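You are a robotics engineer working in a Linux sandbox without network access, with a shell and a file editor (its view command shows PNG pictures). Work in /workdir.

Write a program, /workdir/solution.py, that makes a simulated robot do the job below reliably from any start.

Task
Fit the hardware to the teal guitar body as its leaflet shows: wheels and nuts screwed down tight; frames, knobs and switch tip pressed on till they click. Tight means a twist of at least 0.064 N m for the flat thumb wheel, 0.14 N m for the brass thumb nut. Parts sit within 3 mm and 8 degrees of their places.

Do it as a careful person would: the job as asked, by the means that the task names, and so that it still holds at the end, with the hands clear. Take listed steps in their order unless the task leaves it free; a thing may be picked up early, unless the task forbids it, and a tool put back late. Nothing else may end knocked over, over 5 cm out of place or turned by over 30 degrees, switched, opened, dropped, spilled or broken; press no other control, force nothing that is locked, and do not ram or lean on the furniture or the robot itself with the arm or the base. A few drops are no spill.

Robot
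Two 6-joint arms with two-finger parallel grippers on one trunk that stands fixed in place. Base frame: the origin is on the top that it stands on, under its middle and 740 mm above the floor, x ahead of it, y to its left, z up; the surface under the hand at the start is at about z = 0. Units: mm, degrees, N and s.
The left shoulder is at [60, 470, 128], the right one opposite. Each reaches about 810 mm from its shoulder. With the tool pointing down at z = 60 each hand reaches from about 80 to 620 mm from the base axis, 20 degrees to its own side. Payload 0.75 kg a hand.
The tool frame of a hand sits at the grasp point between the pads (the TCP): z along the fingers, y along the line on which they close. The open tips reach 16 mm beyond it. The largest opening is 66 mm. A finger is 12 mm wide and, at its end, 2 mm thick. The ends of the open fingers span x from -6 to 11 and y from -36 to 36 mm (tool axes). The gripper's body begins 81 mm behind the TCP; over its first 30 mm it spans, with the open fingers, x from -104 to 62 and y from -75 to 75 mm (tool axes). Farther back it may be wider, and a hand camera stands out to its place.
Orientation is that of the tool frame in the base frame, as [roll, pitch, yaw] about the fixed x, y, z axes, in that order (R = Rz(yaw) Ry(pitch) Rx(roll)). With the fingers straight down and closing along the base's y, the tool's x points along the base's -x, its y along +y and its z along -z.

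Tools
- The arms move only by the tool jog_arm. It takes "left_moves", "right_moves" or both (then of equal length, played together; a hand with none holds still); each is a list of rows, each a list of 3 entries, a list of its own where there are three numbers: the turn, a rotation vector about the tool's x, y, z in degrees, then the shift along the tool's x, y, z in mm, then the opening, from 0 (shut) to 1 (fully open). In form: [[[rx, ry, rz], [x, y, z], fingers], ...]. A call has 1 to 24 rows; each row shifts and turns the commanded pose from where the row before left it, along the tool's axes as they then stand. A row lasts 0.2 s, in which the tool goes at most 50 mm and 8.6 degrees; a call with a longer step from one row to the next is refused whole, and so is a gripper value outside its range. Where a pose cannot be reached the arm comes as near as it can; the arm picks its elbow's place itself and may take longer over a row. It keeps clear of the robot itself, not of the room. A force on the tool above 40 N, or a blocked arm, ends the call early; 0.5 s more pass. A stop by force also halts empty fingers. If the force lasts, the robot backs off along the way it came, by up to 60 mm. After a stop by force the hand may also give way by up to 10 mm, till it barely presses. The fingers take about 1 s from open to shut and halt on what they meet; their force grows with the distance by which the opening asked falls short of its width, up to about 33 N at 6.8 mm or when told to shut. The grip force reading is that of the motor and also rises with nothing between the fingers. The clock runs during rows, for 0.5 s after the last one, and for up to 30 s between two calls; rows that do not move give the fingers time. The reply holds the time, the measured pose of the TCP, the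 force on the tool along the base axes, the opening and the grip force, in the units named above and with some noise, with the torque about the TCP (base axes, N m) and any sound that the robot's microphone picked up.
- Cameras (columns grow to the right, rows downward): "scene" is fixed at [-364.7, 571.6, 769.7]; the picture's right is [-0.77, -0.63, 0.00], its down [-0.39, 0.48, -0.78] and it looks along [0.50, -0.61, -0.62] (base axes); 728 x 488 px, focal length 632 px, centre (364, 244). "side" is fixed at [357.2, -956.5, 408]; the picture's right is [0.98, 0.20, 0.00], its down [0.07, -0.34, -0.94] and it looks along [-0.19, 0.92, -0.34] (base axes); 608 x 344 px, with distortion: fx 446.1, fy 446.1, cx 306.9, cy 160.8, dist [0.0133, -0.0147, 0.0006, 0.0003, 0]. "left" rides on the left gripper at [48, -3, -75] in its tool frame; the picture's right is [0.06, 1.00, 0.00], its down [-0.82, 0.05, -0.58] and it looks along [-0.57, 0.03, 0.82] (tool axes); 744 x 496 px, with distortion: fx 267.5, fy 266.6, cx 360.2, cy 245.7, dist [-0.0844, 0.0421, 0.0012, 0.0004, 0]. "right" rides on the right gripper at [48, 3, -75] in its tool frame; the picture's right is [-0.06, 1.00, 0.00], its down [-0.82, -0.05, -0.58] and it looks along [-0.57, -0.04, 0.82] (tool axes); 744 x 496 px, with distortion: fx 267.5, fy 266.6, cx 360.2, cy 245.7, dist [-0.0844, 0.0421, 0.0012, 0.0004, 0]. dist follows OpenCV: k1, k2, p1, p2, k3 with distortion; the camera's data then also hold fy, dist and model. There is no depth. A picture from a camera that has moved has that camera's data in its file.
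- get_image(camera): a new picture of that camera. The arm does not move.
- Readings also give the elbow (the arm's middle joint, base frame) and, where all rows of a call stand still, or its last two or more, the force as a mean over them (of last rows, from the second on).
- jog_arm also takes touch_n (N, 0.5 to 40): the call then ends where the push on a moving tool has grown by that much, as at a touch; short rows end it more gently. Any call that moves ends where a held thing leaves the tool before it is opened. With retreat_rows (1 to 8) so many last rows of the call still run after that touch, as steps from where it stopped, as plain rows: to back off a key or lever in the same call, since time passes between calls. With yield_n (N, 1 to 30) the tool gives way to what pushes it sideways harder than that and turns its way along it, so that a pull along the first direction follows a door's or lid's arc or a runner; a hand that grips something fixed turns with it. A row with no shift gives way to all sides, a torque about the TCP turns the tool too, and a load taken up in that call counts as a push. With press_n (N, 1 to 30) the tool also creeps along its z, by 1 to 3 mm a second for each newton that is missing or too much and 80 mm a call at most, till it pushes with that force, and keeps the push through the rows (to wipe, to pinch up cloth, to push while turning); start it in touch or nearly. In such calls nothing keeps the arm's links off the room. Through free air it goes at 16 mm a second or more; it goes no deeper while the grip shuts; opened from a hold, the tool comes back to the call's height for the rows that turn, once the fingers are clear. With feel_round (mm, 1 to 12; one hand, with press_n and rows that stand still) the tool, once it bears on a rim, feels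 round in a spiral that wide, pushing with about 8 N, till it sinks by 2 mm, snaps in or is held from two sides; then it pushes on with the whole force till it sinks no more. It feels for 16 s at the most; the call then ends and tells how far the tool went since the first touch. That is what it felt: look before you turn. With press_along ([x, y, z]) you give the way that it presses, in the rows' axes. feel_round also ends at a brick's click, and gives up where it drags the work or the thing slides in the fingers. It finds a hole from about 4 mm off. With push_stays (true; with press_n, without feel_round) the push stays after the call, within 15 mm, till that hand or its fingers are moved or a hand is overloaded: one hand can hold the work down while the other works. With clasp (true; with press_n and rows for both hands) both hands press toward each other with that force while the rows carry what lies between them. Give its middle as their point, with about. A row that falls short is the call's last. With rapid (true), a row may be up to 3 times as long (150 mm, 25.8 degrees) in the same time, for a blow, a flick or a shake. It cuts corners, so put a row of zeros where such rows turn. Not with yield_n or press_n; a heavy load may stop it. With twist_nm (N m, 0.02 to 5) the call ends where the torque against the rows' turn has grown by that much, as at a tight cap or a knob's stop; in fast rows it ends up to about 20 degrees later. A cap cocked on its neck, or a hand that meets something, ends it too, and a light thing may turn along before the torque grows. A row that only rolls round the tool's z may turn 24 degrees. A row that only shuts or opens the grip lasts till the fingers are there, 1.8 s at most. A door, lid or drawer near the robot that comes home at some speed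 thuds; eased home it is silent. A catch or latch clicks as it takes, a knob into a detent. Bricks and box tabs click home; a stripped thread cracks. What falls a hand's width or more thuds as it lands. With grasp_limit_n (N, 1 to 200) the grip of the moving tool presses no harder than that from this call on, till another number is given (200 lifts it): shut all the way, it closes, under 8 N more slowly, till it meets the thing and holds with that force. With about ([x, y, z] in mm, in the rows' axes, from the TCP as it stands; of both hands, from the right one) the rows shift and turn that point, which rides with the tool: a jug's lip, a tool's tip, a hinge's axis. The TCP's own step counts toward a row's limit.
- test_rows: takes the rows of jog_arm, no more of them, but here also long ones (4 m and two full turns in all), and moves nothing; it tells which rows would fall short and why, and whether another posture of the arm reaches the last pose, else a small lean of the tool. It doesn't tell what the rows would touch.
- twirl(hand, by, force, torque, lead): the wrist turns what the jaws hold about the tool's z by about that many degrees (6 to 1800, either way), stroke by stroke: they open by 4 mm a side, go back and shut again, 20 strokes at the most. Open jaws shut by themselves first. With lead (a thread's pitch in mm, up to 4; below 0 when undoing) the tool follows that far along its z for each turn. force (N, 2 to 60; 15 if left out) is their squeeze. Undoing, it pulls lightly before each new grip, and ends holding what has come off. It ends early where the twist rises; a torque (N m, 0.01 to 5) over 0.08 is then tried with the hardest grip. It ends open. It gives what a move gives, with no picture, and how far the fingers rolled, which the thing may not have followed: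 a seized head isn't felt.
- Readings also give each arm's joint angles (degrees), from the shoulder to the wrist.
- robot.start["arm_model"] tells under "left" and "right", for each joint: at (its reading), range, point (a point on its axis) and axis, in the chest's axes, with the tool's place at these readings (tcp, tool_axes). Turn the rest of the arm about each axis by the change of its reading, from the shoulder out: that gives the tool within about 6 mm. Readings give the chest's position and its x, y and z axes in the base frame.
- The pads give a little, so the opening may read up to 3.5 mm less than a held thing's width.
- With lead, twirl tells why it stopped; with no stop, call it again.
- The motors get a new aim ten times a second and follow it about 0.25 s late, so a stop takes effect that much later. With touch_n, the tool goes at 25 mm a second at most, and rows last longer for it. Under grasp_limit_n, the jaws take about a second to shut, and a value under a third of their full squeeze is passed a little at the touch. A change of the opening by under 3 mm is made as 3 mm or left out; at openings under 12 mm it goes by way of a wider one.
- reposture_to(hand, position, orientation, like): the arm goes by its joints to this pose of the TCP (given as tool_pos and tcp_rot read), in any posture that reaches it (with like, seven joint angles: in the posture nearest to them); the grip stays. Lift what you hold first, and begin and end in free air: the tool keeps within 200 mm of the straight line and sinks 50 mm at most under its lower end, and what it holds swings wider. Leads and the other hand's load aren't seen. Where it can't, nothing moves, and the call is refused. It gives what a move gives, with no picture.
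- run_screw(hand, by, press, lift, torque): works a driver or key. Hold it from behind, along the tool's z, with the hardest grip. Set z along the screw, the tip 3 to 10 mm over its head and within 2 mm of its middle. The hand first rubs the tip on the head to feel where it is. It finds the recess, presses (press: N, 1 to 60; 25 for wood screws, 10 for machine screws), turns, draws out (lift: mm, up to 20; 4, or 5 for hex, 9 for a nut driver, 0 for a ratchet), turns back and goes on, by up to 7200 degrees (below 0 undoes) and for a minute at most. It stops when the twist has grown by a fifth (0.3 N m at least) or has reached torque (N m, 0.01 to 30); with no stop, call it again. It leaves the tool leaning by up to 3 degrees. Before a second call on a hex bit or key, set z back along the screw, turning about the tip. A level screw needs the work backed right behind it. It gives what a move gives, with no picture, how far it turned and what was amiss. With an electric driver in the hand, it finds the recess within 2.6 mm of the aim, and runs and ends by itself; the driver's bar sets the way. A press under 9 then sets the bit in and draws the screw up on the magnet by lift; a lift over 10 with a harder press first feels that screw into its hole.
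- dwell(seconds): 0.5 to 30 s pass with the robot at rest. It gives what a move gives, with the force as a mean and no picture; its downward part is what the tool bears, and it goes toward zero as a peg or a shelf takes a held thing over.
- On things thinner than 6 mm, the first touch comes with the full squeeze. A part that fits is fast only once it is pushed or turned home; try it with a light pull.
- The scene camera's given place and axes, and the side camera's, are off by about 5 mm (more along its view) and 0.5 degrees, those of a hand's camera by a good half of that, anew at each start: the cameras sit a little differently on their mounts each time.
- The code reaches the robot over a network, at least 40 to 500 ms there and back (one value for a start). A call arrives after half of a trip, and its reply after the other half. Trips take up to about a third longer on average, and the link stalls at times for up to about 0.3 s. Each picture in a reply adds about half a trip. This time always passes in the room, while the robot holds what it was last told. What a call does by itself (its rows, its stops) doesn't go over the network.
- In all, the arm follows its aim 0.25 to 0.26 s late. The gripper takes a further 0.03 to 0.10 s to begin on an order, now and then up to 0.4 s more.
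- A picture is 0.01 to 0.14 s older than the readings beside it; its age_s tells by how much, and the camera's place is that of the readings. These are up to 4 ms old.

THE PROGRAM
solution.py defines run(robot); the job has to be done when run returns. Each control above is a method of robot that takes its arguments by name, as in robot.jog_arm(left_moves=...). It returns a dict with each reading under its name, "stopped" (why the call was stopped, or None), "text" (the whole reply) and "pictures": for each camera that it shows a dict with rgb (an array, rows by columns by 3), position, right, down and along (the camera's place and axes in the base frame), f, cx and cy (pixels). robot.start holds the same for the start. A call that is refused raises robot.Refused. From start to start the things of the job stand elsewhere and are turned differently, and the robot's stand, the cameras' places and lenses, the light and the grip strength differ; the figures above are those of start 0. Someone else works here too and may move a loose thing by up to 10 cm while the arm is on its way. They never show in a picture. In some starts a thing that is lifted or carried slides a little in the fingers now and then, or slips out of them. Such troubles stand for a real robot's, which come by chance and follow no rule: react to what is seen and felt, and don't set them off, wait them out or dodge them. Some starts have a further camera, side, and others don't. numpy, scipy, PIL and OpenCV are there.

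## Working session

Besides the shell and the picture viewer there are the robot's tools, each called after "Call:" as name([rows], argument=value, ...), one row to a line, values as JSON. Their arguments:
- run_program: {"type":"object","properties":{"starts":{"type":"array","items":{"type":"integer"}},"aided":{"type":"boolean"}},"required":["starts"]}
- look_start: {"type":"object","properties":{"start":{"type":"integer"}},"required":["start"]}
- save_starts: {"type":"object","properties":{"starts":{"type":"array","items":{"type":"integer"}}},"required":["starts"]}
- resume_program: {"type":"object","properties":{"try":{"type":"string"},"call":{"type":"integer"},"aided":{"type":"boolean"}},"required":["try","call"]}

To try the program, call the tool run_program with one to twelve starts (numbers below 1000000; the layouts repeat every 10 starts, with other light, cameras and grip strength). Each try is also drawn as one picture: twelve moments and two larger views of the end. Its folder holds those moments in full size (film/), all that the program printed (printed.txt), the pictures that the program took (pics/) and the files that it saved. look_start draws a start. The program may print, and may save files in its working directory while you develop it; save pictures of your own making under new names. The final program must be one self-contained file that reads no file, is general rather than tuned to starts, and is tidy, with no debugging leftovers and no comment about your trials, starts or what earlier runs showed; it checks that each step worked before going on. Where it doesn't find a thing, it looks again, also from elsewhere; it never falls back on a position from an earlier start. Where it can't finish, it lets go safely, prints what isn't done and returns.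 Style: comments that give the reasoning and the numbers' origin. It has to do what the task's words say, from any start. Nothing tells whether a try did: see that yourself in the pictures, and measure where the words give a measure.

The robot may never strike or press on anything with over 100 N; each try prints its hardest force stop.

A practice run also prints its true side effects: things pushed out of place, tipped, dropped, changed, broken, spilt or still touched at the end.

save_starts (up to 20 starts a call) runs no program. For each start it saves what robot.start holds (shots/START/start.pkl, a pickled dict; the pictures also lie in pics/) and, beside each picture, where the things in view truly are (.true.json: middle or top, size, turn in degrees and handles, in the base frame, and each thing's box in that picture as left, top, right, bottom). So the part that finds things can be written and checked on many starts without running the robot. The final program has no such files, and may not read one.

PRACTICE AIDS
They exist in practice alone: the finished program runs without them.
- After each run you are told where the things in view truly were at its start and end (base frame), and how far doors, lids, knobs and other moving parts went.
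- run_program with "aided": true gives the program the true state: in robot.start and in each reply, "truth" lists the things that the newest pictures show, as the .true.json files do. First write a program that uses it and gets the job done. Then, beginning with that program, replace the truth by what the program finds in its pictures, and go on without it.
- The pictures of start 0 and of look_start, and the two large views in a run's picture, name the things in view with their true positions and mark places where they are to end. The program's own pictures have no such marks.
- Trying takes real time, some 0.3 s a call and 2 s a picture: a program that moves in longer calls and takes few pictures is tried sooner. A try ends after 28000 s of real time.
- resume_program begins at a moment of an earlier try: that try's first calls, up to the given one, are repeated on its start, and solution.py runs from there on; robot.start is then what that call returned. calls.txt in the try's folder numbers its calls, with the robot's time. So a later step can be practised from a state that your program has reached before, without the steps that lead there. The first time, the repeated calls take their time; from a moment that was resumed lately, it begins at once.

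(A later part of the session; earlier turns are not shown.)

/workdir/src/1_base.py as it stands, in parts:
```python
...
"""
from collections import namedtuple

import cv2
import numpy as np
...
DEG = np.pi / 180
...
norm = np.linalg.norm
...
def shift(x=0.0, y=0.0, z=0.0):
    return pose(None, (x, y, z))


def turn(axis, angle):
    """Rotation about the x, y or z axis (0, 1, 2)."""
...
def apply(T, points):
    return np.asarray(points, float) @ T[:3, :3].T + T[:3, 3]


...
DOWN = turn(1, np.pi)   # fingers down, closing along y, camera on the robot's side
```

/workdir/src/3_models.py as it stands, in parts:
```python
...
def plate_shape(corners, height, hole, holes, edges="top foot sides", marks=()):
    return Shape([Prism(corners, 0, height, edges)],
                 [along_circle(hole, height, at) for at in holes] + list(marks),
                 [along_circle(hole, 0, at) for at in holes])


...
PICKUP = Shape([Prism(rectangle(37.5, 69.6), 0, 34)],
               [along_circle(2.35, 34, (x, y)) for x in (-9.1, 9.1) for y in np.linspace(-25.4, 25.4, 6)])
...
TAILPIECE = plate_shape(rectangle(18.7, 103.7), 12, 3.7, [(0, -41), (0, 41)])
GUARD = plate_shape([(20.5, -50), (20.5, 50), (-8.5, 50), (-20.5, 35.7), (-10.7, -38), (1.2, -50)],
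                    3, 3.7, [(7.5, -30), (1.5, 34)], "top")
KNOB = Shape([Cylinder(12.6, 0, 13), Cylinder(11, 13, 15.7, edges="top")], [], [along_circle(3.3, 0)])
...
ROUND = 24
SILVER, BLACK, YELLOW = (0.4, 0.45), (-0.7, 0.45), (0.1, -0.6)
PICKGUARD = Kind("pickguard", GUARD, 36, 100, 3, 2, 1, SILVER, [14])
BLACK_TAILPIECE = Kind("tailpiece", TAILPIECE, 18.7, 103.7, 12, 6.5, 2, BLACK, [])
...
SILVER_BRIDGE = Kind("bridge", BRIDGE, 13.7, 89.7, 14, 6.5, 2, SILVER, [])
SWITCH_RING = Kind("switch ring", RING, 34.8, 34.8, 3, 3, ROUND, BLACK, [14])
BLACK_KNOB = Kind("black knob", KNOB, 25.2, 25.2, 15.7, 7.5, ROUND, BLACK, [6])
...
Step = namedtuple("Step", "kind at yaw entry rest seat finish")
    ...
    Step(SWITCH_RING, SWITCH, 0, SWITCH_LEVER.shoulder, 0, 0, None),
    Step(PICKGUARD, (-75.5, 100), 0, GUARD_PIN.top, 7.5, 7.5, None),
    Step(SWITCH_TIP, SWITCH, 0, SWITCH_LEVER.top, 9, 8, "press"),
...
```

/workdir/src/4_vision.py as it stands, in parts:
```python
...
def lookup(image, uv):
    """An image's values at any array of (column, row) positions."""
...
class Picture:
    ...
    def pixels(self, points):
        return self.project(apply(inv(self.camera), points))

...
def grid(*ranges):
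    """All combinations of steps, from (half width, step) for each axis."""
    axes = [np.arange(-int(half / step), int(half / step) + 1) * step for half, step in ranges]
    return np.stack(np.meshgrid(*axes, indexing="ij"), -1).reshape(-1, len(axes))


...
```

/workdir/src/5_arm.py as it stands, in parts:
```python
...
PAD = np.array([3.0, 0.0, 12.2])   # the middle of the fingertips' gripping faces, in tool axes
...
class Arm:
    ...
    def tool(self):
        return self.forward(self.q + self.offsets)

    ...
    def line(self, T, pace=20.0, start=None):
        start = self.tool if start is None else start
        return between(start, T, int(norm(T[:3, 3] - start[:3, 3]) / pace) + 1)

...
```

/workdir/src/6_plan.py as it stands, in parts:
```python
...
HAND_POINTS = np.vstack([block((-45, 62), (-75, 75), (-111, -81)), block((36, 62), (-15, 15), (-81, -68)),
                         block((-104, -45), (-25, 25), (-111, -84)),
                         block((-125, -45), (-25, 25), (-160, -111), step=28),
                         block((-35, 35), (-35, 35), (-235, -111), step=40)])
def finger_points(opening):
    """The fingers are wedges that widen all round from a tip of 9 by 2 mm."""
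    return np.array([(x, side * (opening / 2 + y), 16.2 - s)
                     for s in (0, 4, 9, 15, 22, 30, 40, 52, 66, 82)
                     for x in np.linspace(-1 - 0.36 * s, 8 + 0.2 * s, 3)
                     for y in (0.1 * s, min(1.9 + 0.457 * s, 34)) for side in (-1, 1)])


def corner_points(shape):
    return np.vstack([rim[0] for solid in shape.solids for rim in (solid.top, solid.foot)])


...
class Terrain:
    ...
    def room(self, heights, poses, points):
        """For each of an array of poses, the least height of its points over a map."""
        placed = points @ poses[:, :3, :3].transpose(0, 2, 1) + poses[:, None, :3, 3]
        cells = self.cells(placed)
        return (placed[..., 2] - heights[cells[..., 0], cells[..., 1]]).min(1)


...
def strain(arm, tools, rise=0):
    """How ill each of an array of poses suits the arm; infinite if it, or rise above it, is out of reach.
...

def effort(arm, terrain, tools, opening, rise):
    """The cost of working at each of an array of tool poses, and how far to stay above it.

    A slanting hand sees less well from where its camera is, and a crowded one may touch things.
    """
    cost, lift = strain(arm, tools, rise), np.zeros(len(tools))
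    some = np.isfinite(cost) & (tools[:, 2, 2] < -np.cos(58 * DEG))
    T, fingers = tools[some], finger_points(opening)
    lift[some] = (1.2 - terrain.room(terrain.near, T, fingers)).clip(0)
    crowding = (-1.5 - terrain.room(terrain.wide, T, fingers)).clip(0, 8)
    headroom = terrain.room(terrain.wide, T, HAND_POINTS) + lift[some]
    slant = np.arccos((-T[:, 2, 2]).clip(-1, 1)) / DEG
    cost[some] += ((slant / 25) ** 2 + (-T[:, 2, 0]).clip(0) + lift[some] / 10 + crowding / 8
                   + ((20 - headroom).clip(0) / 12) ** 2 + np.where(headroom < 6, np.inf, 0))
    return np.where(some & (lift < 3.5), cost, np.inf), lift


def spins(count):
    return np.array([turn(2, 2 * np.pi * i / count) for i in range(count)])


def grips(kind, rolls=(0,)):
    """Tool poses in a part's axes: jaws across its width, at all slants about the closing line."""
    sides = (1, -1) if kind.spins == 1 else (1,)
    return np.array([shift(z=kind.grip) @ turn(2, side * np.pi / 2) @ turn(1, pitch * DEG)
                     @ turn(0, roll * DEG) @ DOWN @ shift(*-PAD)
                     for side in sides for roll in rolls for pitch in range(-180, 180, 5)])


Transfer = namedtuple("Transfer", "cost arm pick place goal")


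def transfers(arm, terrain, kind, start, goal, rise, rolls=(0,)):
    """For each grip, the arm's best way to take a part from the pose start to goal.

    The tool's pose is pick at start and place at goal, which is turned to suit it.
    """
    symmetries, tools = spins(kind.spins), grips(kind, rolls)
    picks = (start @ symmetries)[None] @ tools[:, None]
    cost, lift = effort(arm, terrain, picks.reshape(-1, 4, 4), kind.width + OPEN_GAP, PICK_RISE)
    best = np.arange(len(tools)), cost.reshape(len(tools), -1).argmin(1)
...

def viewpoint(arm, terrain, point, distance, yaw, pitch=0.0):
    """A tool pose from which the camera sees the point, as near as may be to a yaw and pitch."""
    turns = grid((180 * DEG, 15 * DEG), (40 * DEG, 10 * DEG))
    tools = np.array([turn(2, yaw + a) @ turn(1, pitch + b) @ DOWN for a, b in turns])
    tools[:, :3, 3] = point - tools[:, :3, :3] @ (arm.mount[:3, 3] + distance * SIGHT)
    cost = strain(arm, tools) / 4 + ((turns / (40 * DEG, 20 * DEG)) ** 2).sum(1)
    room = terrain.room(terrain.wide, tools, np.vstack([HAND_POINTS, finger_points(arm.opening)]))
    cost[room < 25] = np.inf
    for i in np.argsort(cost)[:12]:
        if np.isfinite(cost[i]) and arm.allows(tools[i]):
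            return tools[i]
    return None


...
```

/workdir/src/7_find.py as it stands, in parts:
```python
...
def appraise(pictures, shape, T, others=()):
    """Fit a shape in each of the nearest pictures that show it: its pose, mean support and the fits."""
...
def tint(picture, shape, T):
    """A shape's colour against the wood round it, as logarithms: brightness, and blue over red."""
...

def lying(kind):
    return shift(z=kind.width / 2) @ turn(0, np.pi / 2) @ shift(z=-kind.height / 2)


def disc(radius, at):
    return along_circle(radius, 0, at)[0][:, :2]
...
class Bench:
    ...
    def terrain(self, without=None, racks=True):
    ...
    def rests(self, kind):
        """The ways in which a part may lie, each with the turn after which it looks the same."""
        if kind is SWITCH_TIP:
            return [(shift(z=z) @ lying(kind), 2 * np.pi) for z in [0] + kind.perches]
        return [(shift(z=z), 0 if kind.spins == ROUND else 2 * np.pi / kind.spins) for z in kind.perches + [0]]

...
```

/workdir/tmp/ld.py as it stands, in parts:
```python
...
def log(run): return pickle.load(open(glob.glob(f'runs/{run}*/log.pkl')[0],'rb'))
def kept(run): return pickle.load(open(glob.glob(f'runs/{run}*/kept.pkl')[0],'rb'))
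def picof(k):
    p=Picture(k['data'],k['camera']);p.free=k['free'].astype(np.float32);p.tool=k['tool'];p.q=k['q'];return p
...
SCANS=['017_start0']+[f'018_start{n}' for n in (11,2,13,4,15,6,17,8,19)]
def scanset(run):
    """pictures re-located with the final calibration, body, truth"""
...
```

```bash
cd /workdir; cp -r src old/src_ctx4; python3 - <<'E'
import re
p='src/6_plan.py'; s=open(p).read()
a=s.index('def effort('); b=s.index('def viewpoint(')
new='''def effort(arm, terrain, tools, opening, rise):
    """The cost of working at each of an array of tool poses, and how far to stay above it.

    A slanting hand sees less well from where its camera is, and a crowded one may touch things.
    """
    cost, lift = np.full(len(tools), np.inf), np.zeros(len(tools))
    some = (tools[:, 2, 2] < -np.cos(58 * DEG)) & (np.abs(tools[:, 2, 1]) < np.sin(37 * DEG))
    cost[some] = strain(arm, tools[some], rise)
    some = np.isfinite(cost)
    T, fingers = tools[some], finger_points(opening)
    lift[some] = (1.2 - terrain.room(terrain.near, T, fingers)).clip(0)
    crowding = (-1.5 - terrain.room(terrain.wide, T, fingers)).clip(0, 8)
    headroom = terrain.room(terrain.wide, T, HAND_POINTS) + lift[some]
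    slant, roll = np.arccos((-T[:, 2, 2]).clip(-1, 1)) / DEG, np.arcsin(T[:, 2, 1]) / DEG
    cost[some] += ((slant / 25) ** 2 + (roll / 10) ** 2 + (-T[:, 2, 0]).clip(0) + lift[some] / 10
                   + crowding / 8 + ((20 - headroom).clip(0) / 12) ** 2 + np.where(headroom < 6, np.inf, 0))
    return np.where(lift < 3.5, cost, np.inf), lift


def grips(kind, roll=0):
    """Tool poses in a part's axes: jaws across its width, at all slants about the closing line."""
    sides = (1, -1) if kind.spins == 1 else (1,)
    return np.array([shift(z=kind.grip) @ turn(2, side * np.pi / 2) @ turn(1, pitch * DEG)
                     @ turn(0, roll * DEG) @ DOWN @ shift(*-PAD)
                     for side in sides for pitch in range(-180, 180, 5)])


OPEN_GAP, RELEASE_GAP = 14, 9   # by how much the jaws are wider than a part
PICK_RISE = 40                  # from this far above its grip the camera finds a part
Holds = namedtuple("Holds", "cost part tool lift")
Transfer = namedtuple("Transfer", "cost arm start pick goal final")


def holds(arm, terrain, kind, T, gap=OPEN_GAP, rise=PICK_RISE, rolls=(0,)):
    """For each grip, the arm's best way to hold a part that lies at T.

    part is T turned in a way that leaves it the same.  A grip with a roll rights the part as
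    the jaws shut, so from then on it is the same as the one without.
    """
    parts = np.array([T @ turn(2, 2 * np.pi * i / kind.spins) for i in range(kind.spins)])
    tools = np.concatenate([parts[None] @ grips(kind, roll)[:, None] for roll in rolls], 1)
    cost, lift = (a.reshape(len(tools), -1)
                  for a in effort(arm, terrain, tools.reshape(-1, 4, 4), kind.width + gap, rise))
    best = np.arange(len(tools)), cost.argmin(1)
    return Holds(cost[best], parts[best[1] % kind.spins], tools[best], lift[best])


def transfer(picks, places, final):
    """The best arm and grip, from each arm's holds where the part is and where it is to be."""
    arm = min(picks, key=lambda arm: (picks[arm].cost + places[arm].cost).min())
    here, there = picks[arm], places[arm]
    i = (here.cost + there.cost).argmin()
    pick = shift(z=max(here.lift[i], there.lift[i])) @ here.tool[i]
    return Transfer(here.cost[i] + there.cost[i], arm, here.part[i], pick, there.part[i], final)


def lying(kind):
    return shift(z=kind.width / 2) @ turn(0, np.pi / 2) @ shift(z=-kind.height / 2)


def free_spots(terrain, kind):
    """Poses on the bare bench in which a part may be put down for a new grip."""
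    yaws = np.arange(0, 2 * np.pi / kind.spins, 30 * DEG)
    rests = [turn(2, yaw) for yaw in yaws]
    if kind.spins == ROUND and kind.height > kind.width / 2:
        rests += [turn(2, yaw) @ lying(kind) for yaw in np.arange(12) * 30 * DEG]
    spots = np.array([shift(x + 330, y) @ rest for x, y in grid((180, 60), (420, 60)) for rest in rests])
    return spots[terrain.room(terrain.wide, spots, 1.3 * corner_points(kind.shape) + (0, 0, 0)) > -3]


def plan(arms, terrain, kind, start, goal, rise):
    """The next transfer of a part toward its goal: straight there, or to a spot for a new grip.

    With no goal the part only has to be put down somewhere.
    """
    def each(T, *options):
        return {arm: holds(arm, terrain, kind, T, *options) for arm in arms}

    picks = each(start, OPEN_GAP, PICK_RISE, (0, -15, 15, -25, 25, -35, 35))
    places = each(goal, RELEASE_GAP, rise)
    best = transfer(picks, places, True)
    if best.cost > DETOUR + 1 and any(np.isfinite(picks[arm].cost).any() for arm in arms):
        for spot in free_spots(terrain, kind):
            stops = each(spot)
            first, second = transfer(picks, stops, False), transfer(stops, places, True)
            # A spot from which it does not go on is still better than none: the next may do.
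            total = first.cost + min(second.cost, 40 + norm(spot[:2, 3] - goal[:2, 3]) / 20) + DETOUR
            best = min(best, first._replace(cost=total), key=lambda option: option.cost)
    return best


DETOUR = 3.0                    # the cost of putting a part down and taking it up again
TRAVEL_HEIGHT = 90              # 20 mm over the tallest of the guitar's hardware
SIGHT = np.array([-0.33, 0, 0.944])   # tool axes; toward the part of the picture that the fingers leave free


'''
s=s[:a]+new+s[b:]
s=s.replace('''def grips(kind, roll=0):''','''@lru_cache(None)
def grips(kind, roll=0):''')
s=s.replace("1.3 * corner_points(kind.shape) + (0, 0, 0)) > -3","corner_points(kind.shape) * 1.3) > -3")
open(p,'w').write(s)
p='src/1_base.py'; s=open(p).read()
s=s.replace("from collections import namedtuple\n","from collections import namedtuple\nfrom functools import lru_cache\n"); open(p,'w').write(s)
p='src/3_models.py'; s=open(p).read()
s=s.replace("SILVER, [14])","SILVER, (14,))").replace("BLACK, [14])","BLACK, (14,))").replace(", [6])",", (6,))").replace(", [12])",", (12,))")
s=re.sub(r'(Kind\(".*), \[\]\)',r'\1, ())',s)
s=s.replace('''GUARD = plate_shape([(20.5, -50), (20.5, 50), (-8.5, 50), (-20.5, 35.7), (-10.7, -38), (1.2, -50)],
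                    3, 3.7, [(7.5, -30), (1.5, 34)], "top")''','''GUARD = plate_shape([(18.1, -50), (18.1, 50), (-10.9, 50), (-22.9, 35.7), (-13.1, -38), (-1.2, -50)],
                    3, 3.7, [(5.1, -30), (-0.9, 34)], "top")''').replace("Step(PICKGUARD, (-75.5, 100)","Step(PICKGUARD, (-73.1, 100)")
open(p,'w').write(s)
p='src/7_find.py'; s=open(p).read()
s=s.replace('''def lying(kind):
    return shift(z=kind.width / 2) @ turn(0, np.pi / 2) @ shift(z=-kind.height / 2)


''','').replace("for z in [0] + kind.perches]","for z in (0, *kind.perches)]").replace("for z in kind.perches + [0]]","for z in (*kind.perches, 0)]")
open(p,'w').write(s)
E
grep -n "Kind(" src/3_models.py
cat > tmp/t7.py <<'E'
exec(open('tmp/ld.py').read())
def one(run):
    cv2.setNumThreads(1)
    P,B,T,arms=scanset(run); P=[p for p in P if p.tag=='scan']; s=run
    card,parts,racks=pickle.load(open(f'tmp/bench_{run}.pkl','rb'))
    sc=picof([k for k in kept(run) if k['tag']=='scene'][0])
    for name in ('silver pickup','black pickup'):
        t=[t for t in T if t['name']==name][0]
        X=min((p for n,p in parts if 'pickup' in n and 'frame' not in n),key=lambda p:norm(p[:2,3]-t['centre'][:2]))
        X,sup,fits=appraise(P,PICKUP,X)
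        def top(p,X):
            pts=np.array([(x,y,34) for x in (-15,0,15) for y in np.linspace(-30,30,13)])
            poles=np.array([(x, y,34) for x in (-9.1, 9.1) for y in np.linspace(-25.4, 25.4, 6)])
            a=np.median(lookup(p.fine,p.pixels(apply(X,pts))).mean(1))+3; b=np.median(lookup(p.fine,p.pixels(apply(X,poles))).mean(1))+3
            return np.log(a/b)
        s+=f'\n  {name[:6]} tint {np.array([tint(p,PICKUP,f.pose)[0] for p,f in fits])} cover/pole {np.array([top(p,f.pose) for p,f in fits])}'
    return s
if __name__=='__main__':
    from multiprocessing import Pool
    print('\n'.join(Pool(2).map(one,SCANS)))
E
python3 tmp/t7.py
```

```text
107:PICKGUARD = Kind("pickguard", GUARD, 36, 100, 3, 2, 1, SILVER, (14,))
108:BLACK_TAILPIECE = Kind("tailpiece", TAILPIECE, 18.7, 103.7, 12, 6.5, 2, BLACK, ())
109:SILVER_PICKUP = Kind("silver pickup", PICKUP, 37.5, 69.6, 34, 27, 2, SILVER, ())
110:BLACK_PICKUP = Kind("black pickup", PICKUP, 37.5, 69.6, 34, 27, 2, BLACK, ())
111:CREAM_FRAME = Kind("pickup frame", FRAME, 47.2, 90, 9, 5.5, 2, (-0.15, 0.05), ())
112:SILVER_BRIDGE = Kind("bridge", BRIDGE, 13.7, 89.7, 14, 6.5, 2, SILVER, ())
113:SWITCH_RING = Kind("switch ring", RING, 34.8, 34.8, 3, 3, ROUND, BLACK, (14,))
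114:BLACK_KNOB = Kind("black knob", KNOB, 25.2, 25.2, 15.7, 7.5, ROUND, BLACK, (6,))
115:GOLD_KNOB = Kind("gold knob", KNOB, 25.2, 25.2, 15.7, 7.5, ROUND, YELLOW, (6,))
116:THUMB_WHEEL = Kind("thumb wheel", WHEEL, 19, 19, 6, 4.5, ROUND, SILVER, (12,))
117:THUMB_NUT = Kind("thumb nut", NUT, 19, 19, 11.7, 7, ROUND, YELLOW, (6,))
118:SWITCH_TIP = Kind("switch tip", TIP, 12.6, 12.6, 21, 11, ROUND, (0.4, 0.25), (6,))
017_start0
  silver tint [1.02 0.92 0.91 0.76] cover/pole [0.07 0.34 0.2  0.29]
  black  tint [-0.29 -0.01 -0.93 -0.92] cover/pole [-0.86 -0.87 -0.82 -0.71]
018_start11
  silver tint [ 0.9   0.32 -0.14] cover/pole [0.04 0.33 0.29]
  black  tint [-0.07 -0.37 -1.59 -0.52] cover/pole [-0.85 -0.9  -0.48 -0.74]
018_start2
  silver tint [ 0.79 -0.18 -0.7  -0.1 ] cover/pole [0.02 0.71 0.33 0.35]
  black  tint [-0.04 -0.23 -0.71 -0.91] cover/pole [-0.82 -0.87 -0.82 -0.63]
018_start13
  silver tint [0.28 0.87 0.56 0.11] cover/pole [ 0.26  0.04 -0.02 -0.15]
  black  tint [-0.05 -0.77 -0.44 -0.6 ] cover/pole [-0.79 -0.93 -0.92 -0.74]
018_start4
  silver tint [0.95 0.92 0.64] cover/pole [0.46 0.12 0.39]
  black  tint [-0.32 -0.39 -0.58] cover/pole [-0.93 -0.87 -0.87]
018_start15
  silver tint [0.7  0.28 0.78 0.3 ] cover/pole [0.01 0.37 0.01 0.3 ]
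  black  tint [-0.39 -0.3  -0.59] cover/pole [-0.78 -0.81 -0.71]
018_start6
  silver tint [0.75 0.19 0.13] cover/pole [0.06 0.32 0.33]
  black  tint [-1.09 -0.68 -0.99 -0.99] cover/pole [-0.74 -0.76 -0.76 -0.66]
018_start17
  silver tint [ 0.87  0.82  0.28 -0.03] cover/pole [0.05 0.25 0.22 0.25]
  black  tint [-0.32 -0.51 -0.53 -0.75] cover/pole [-0.95 -0.87 -0.84 -0.78]
018_start8
  silver tint [0.92 0.87 0.18 0.14] cover/pole [0.16 0.03 0.26 0.26]
  black  tint [-0.66 -0.32 -2.16 -0.87] cover/pole [-0.75 -0.87 -0.42 -0.61]
018_start19
  silver tint [0.9  0.85 0.82 0.22] cover/pole [0.12 0.01 0.24 0.49]
  black  tint [-0.3  -0.   -0.13 -0.72] cover/pole [-0.86 -0.84 -0.89 -0.76]
```

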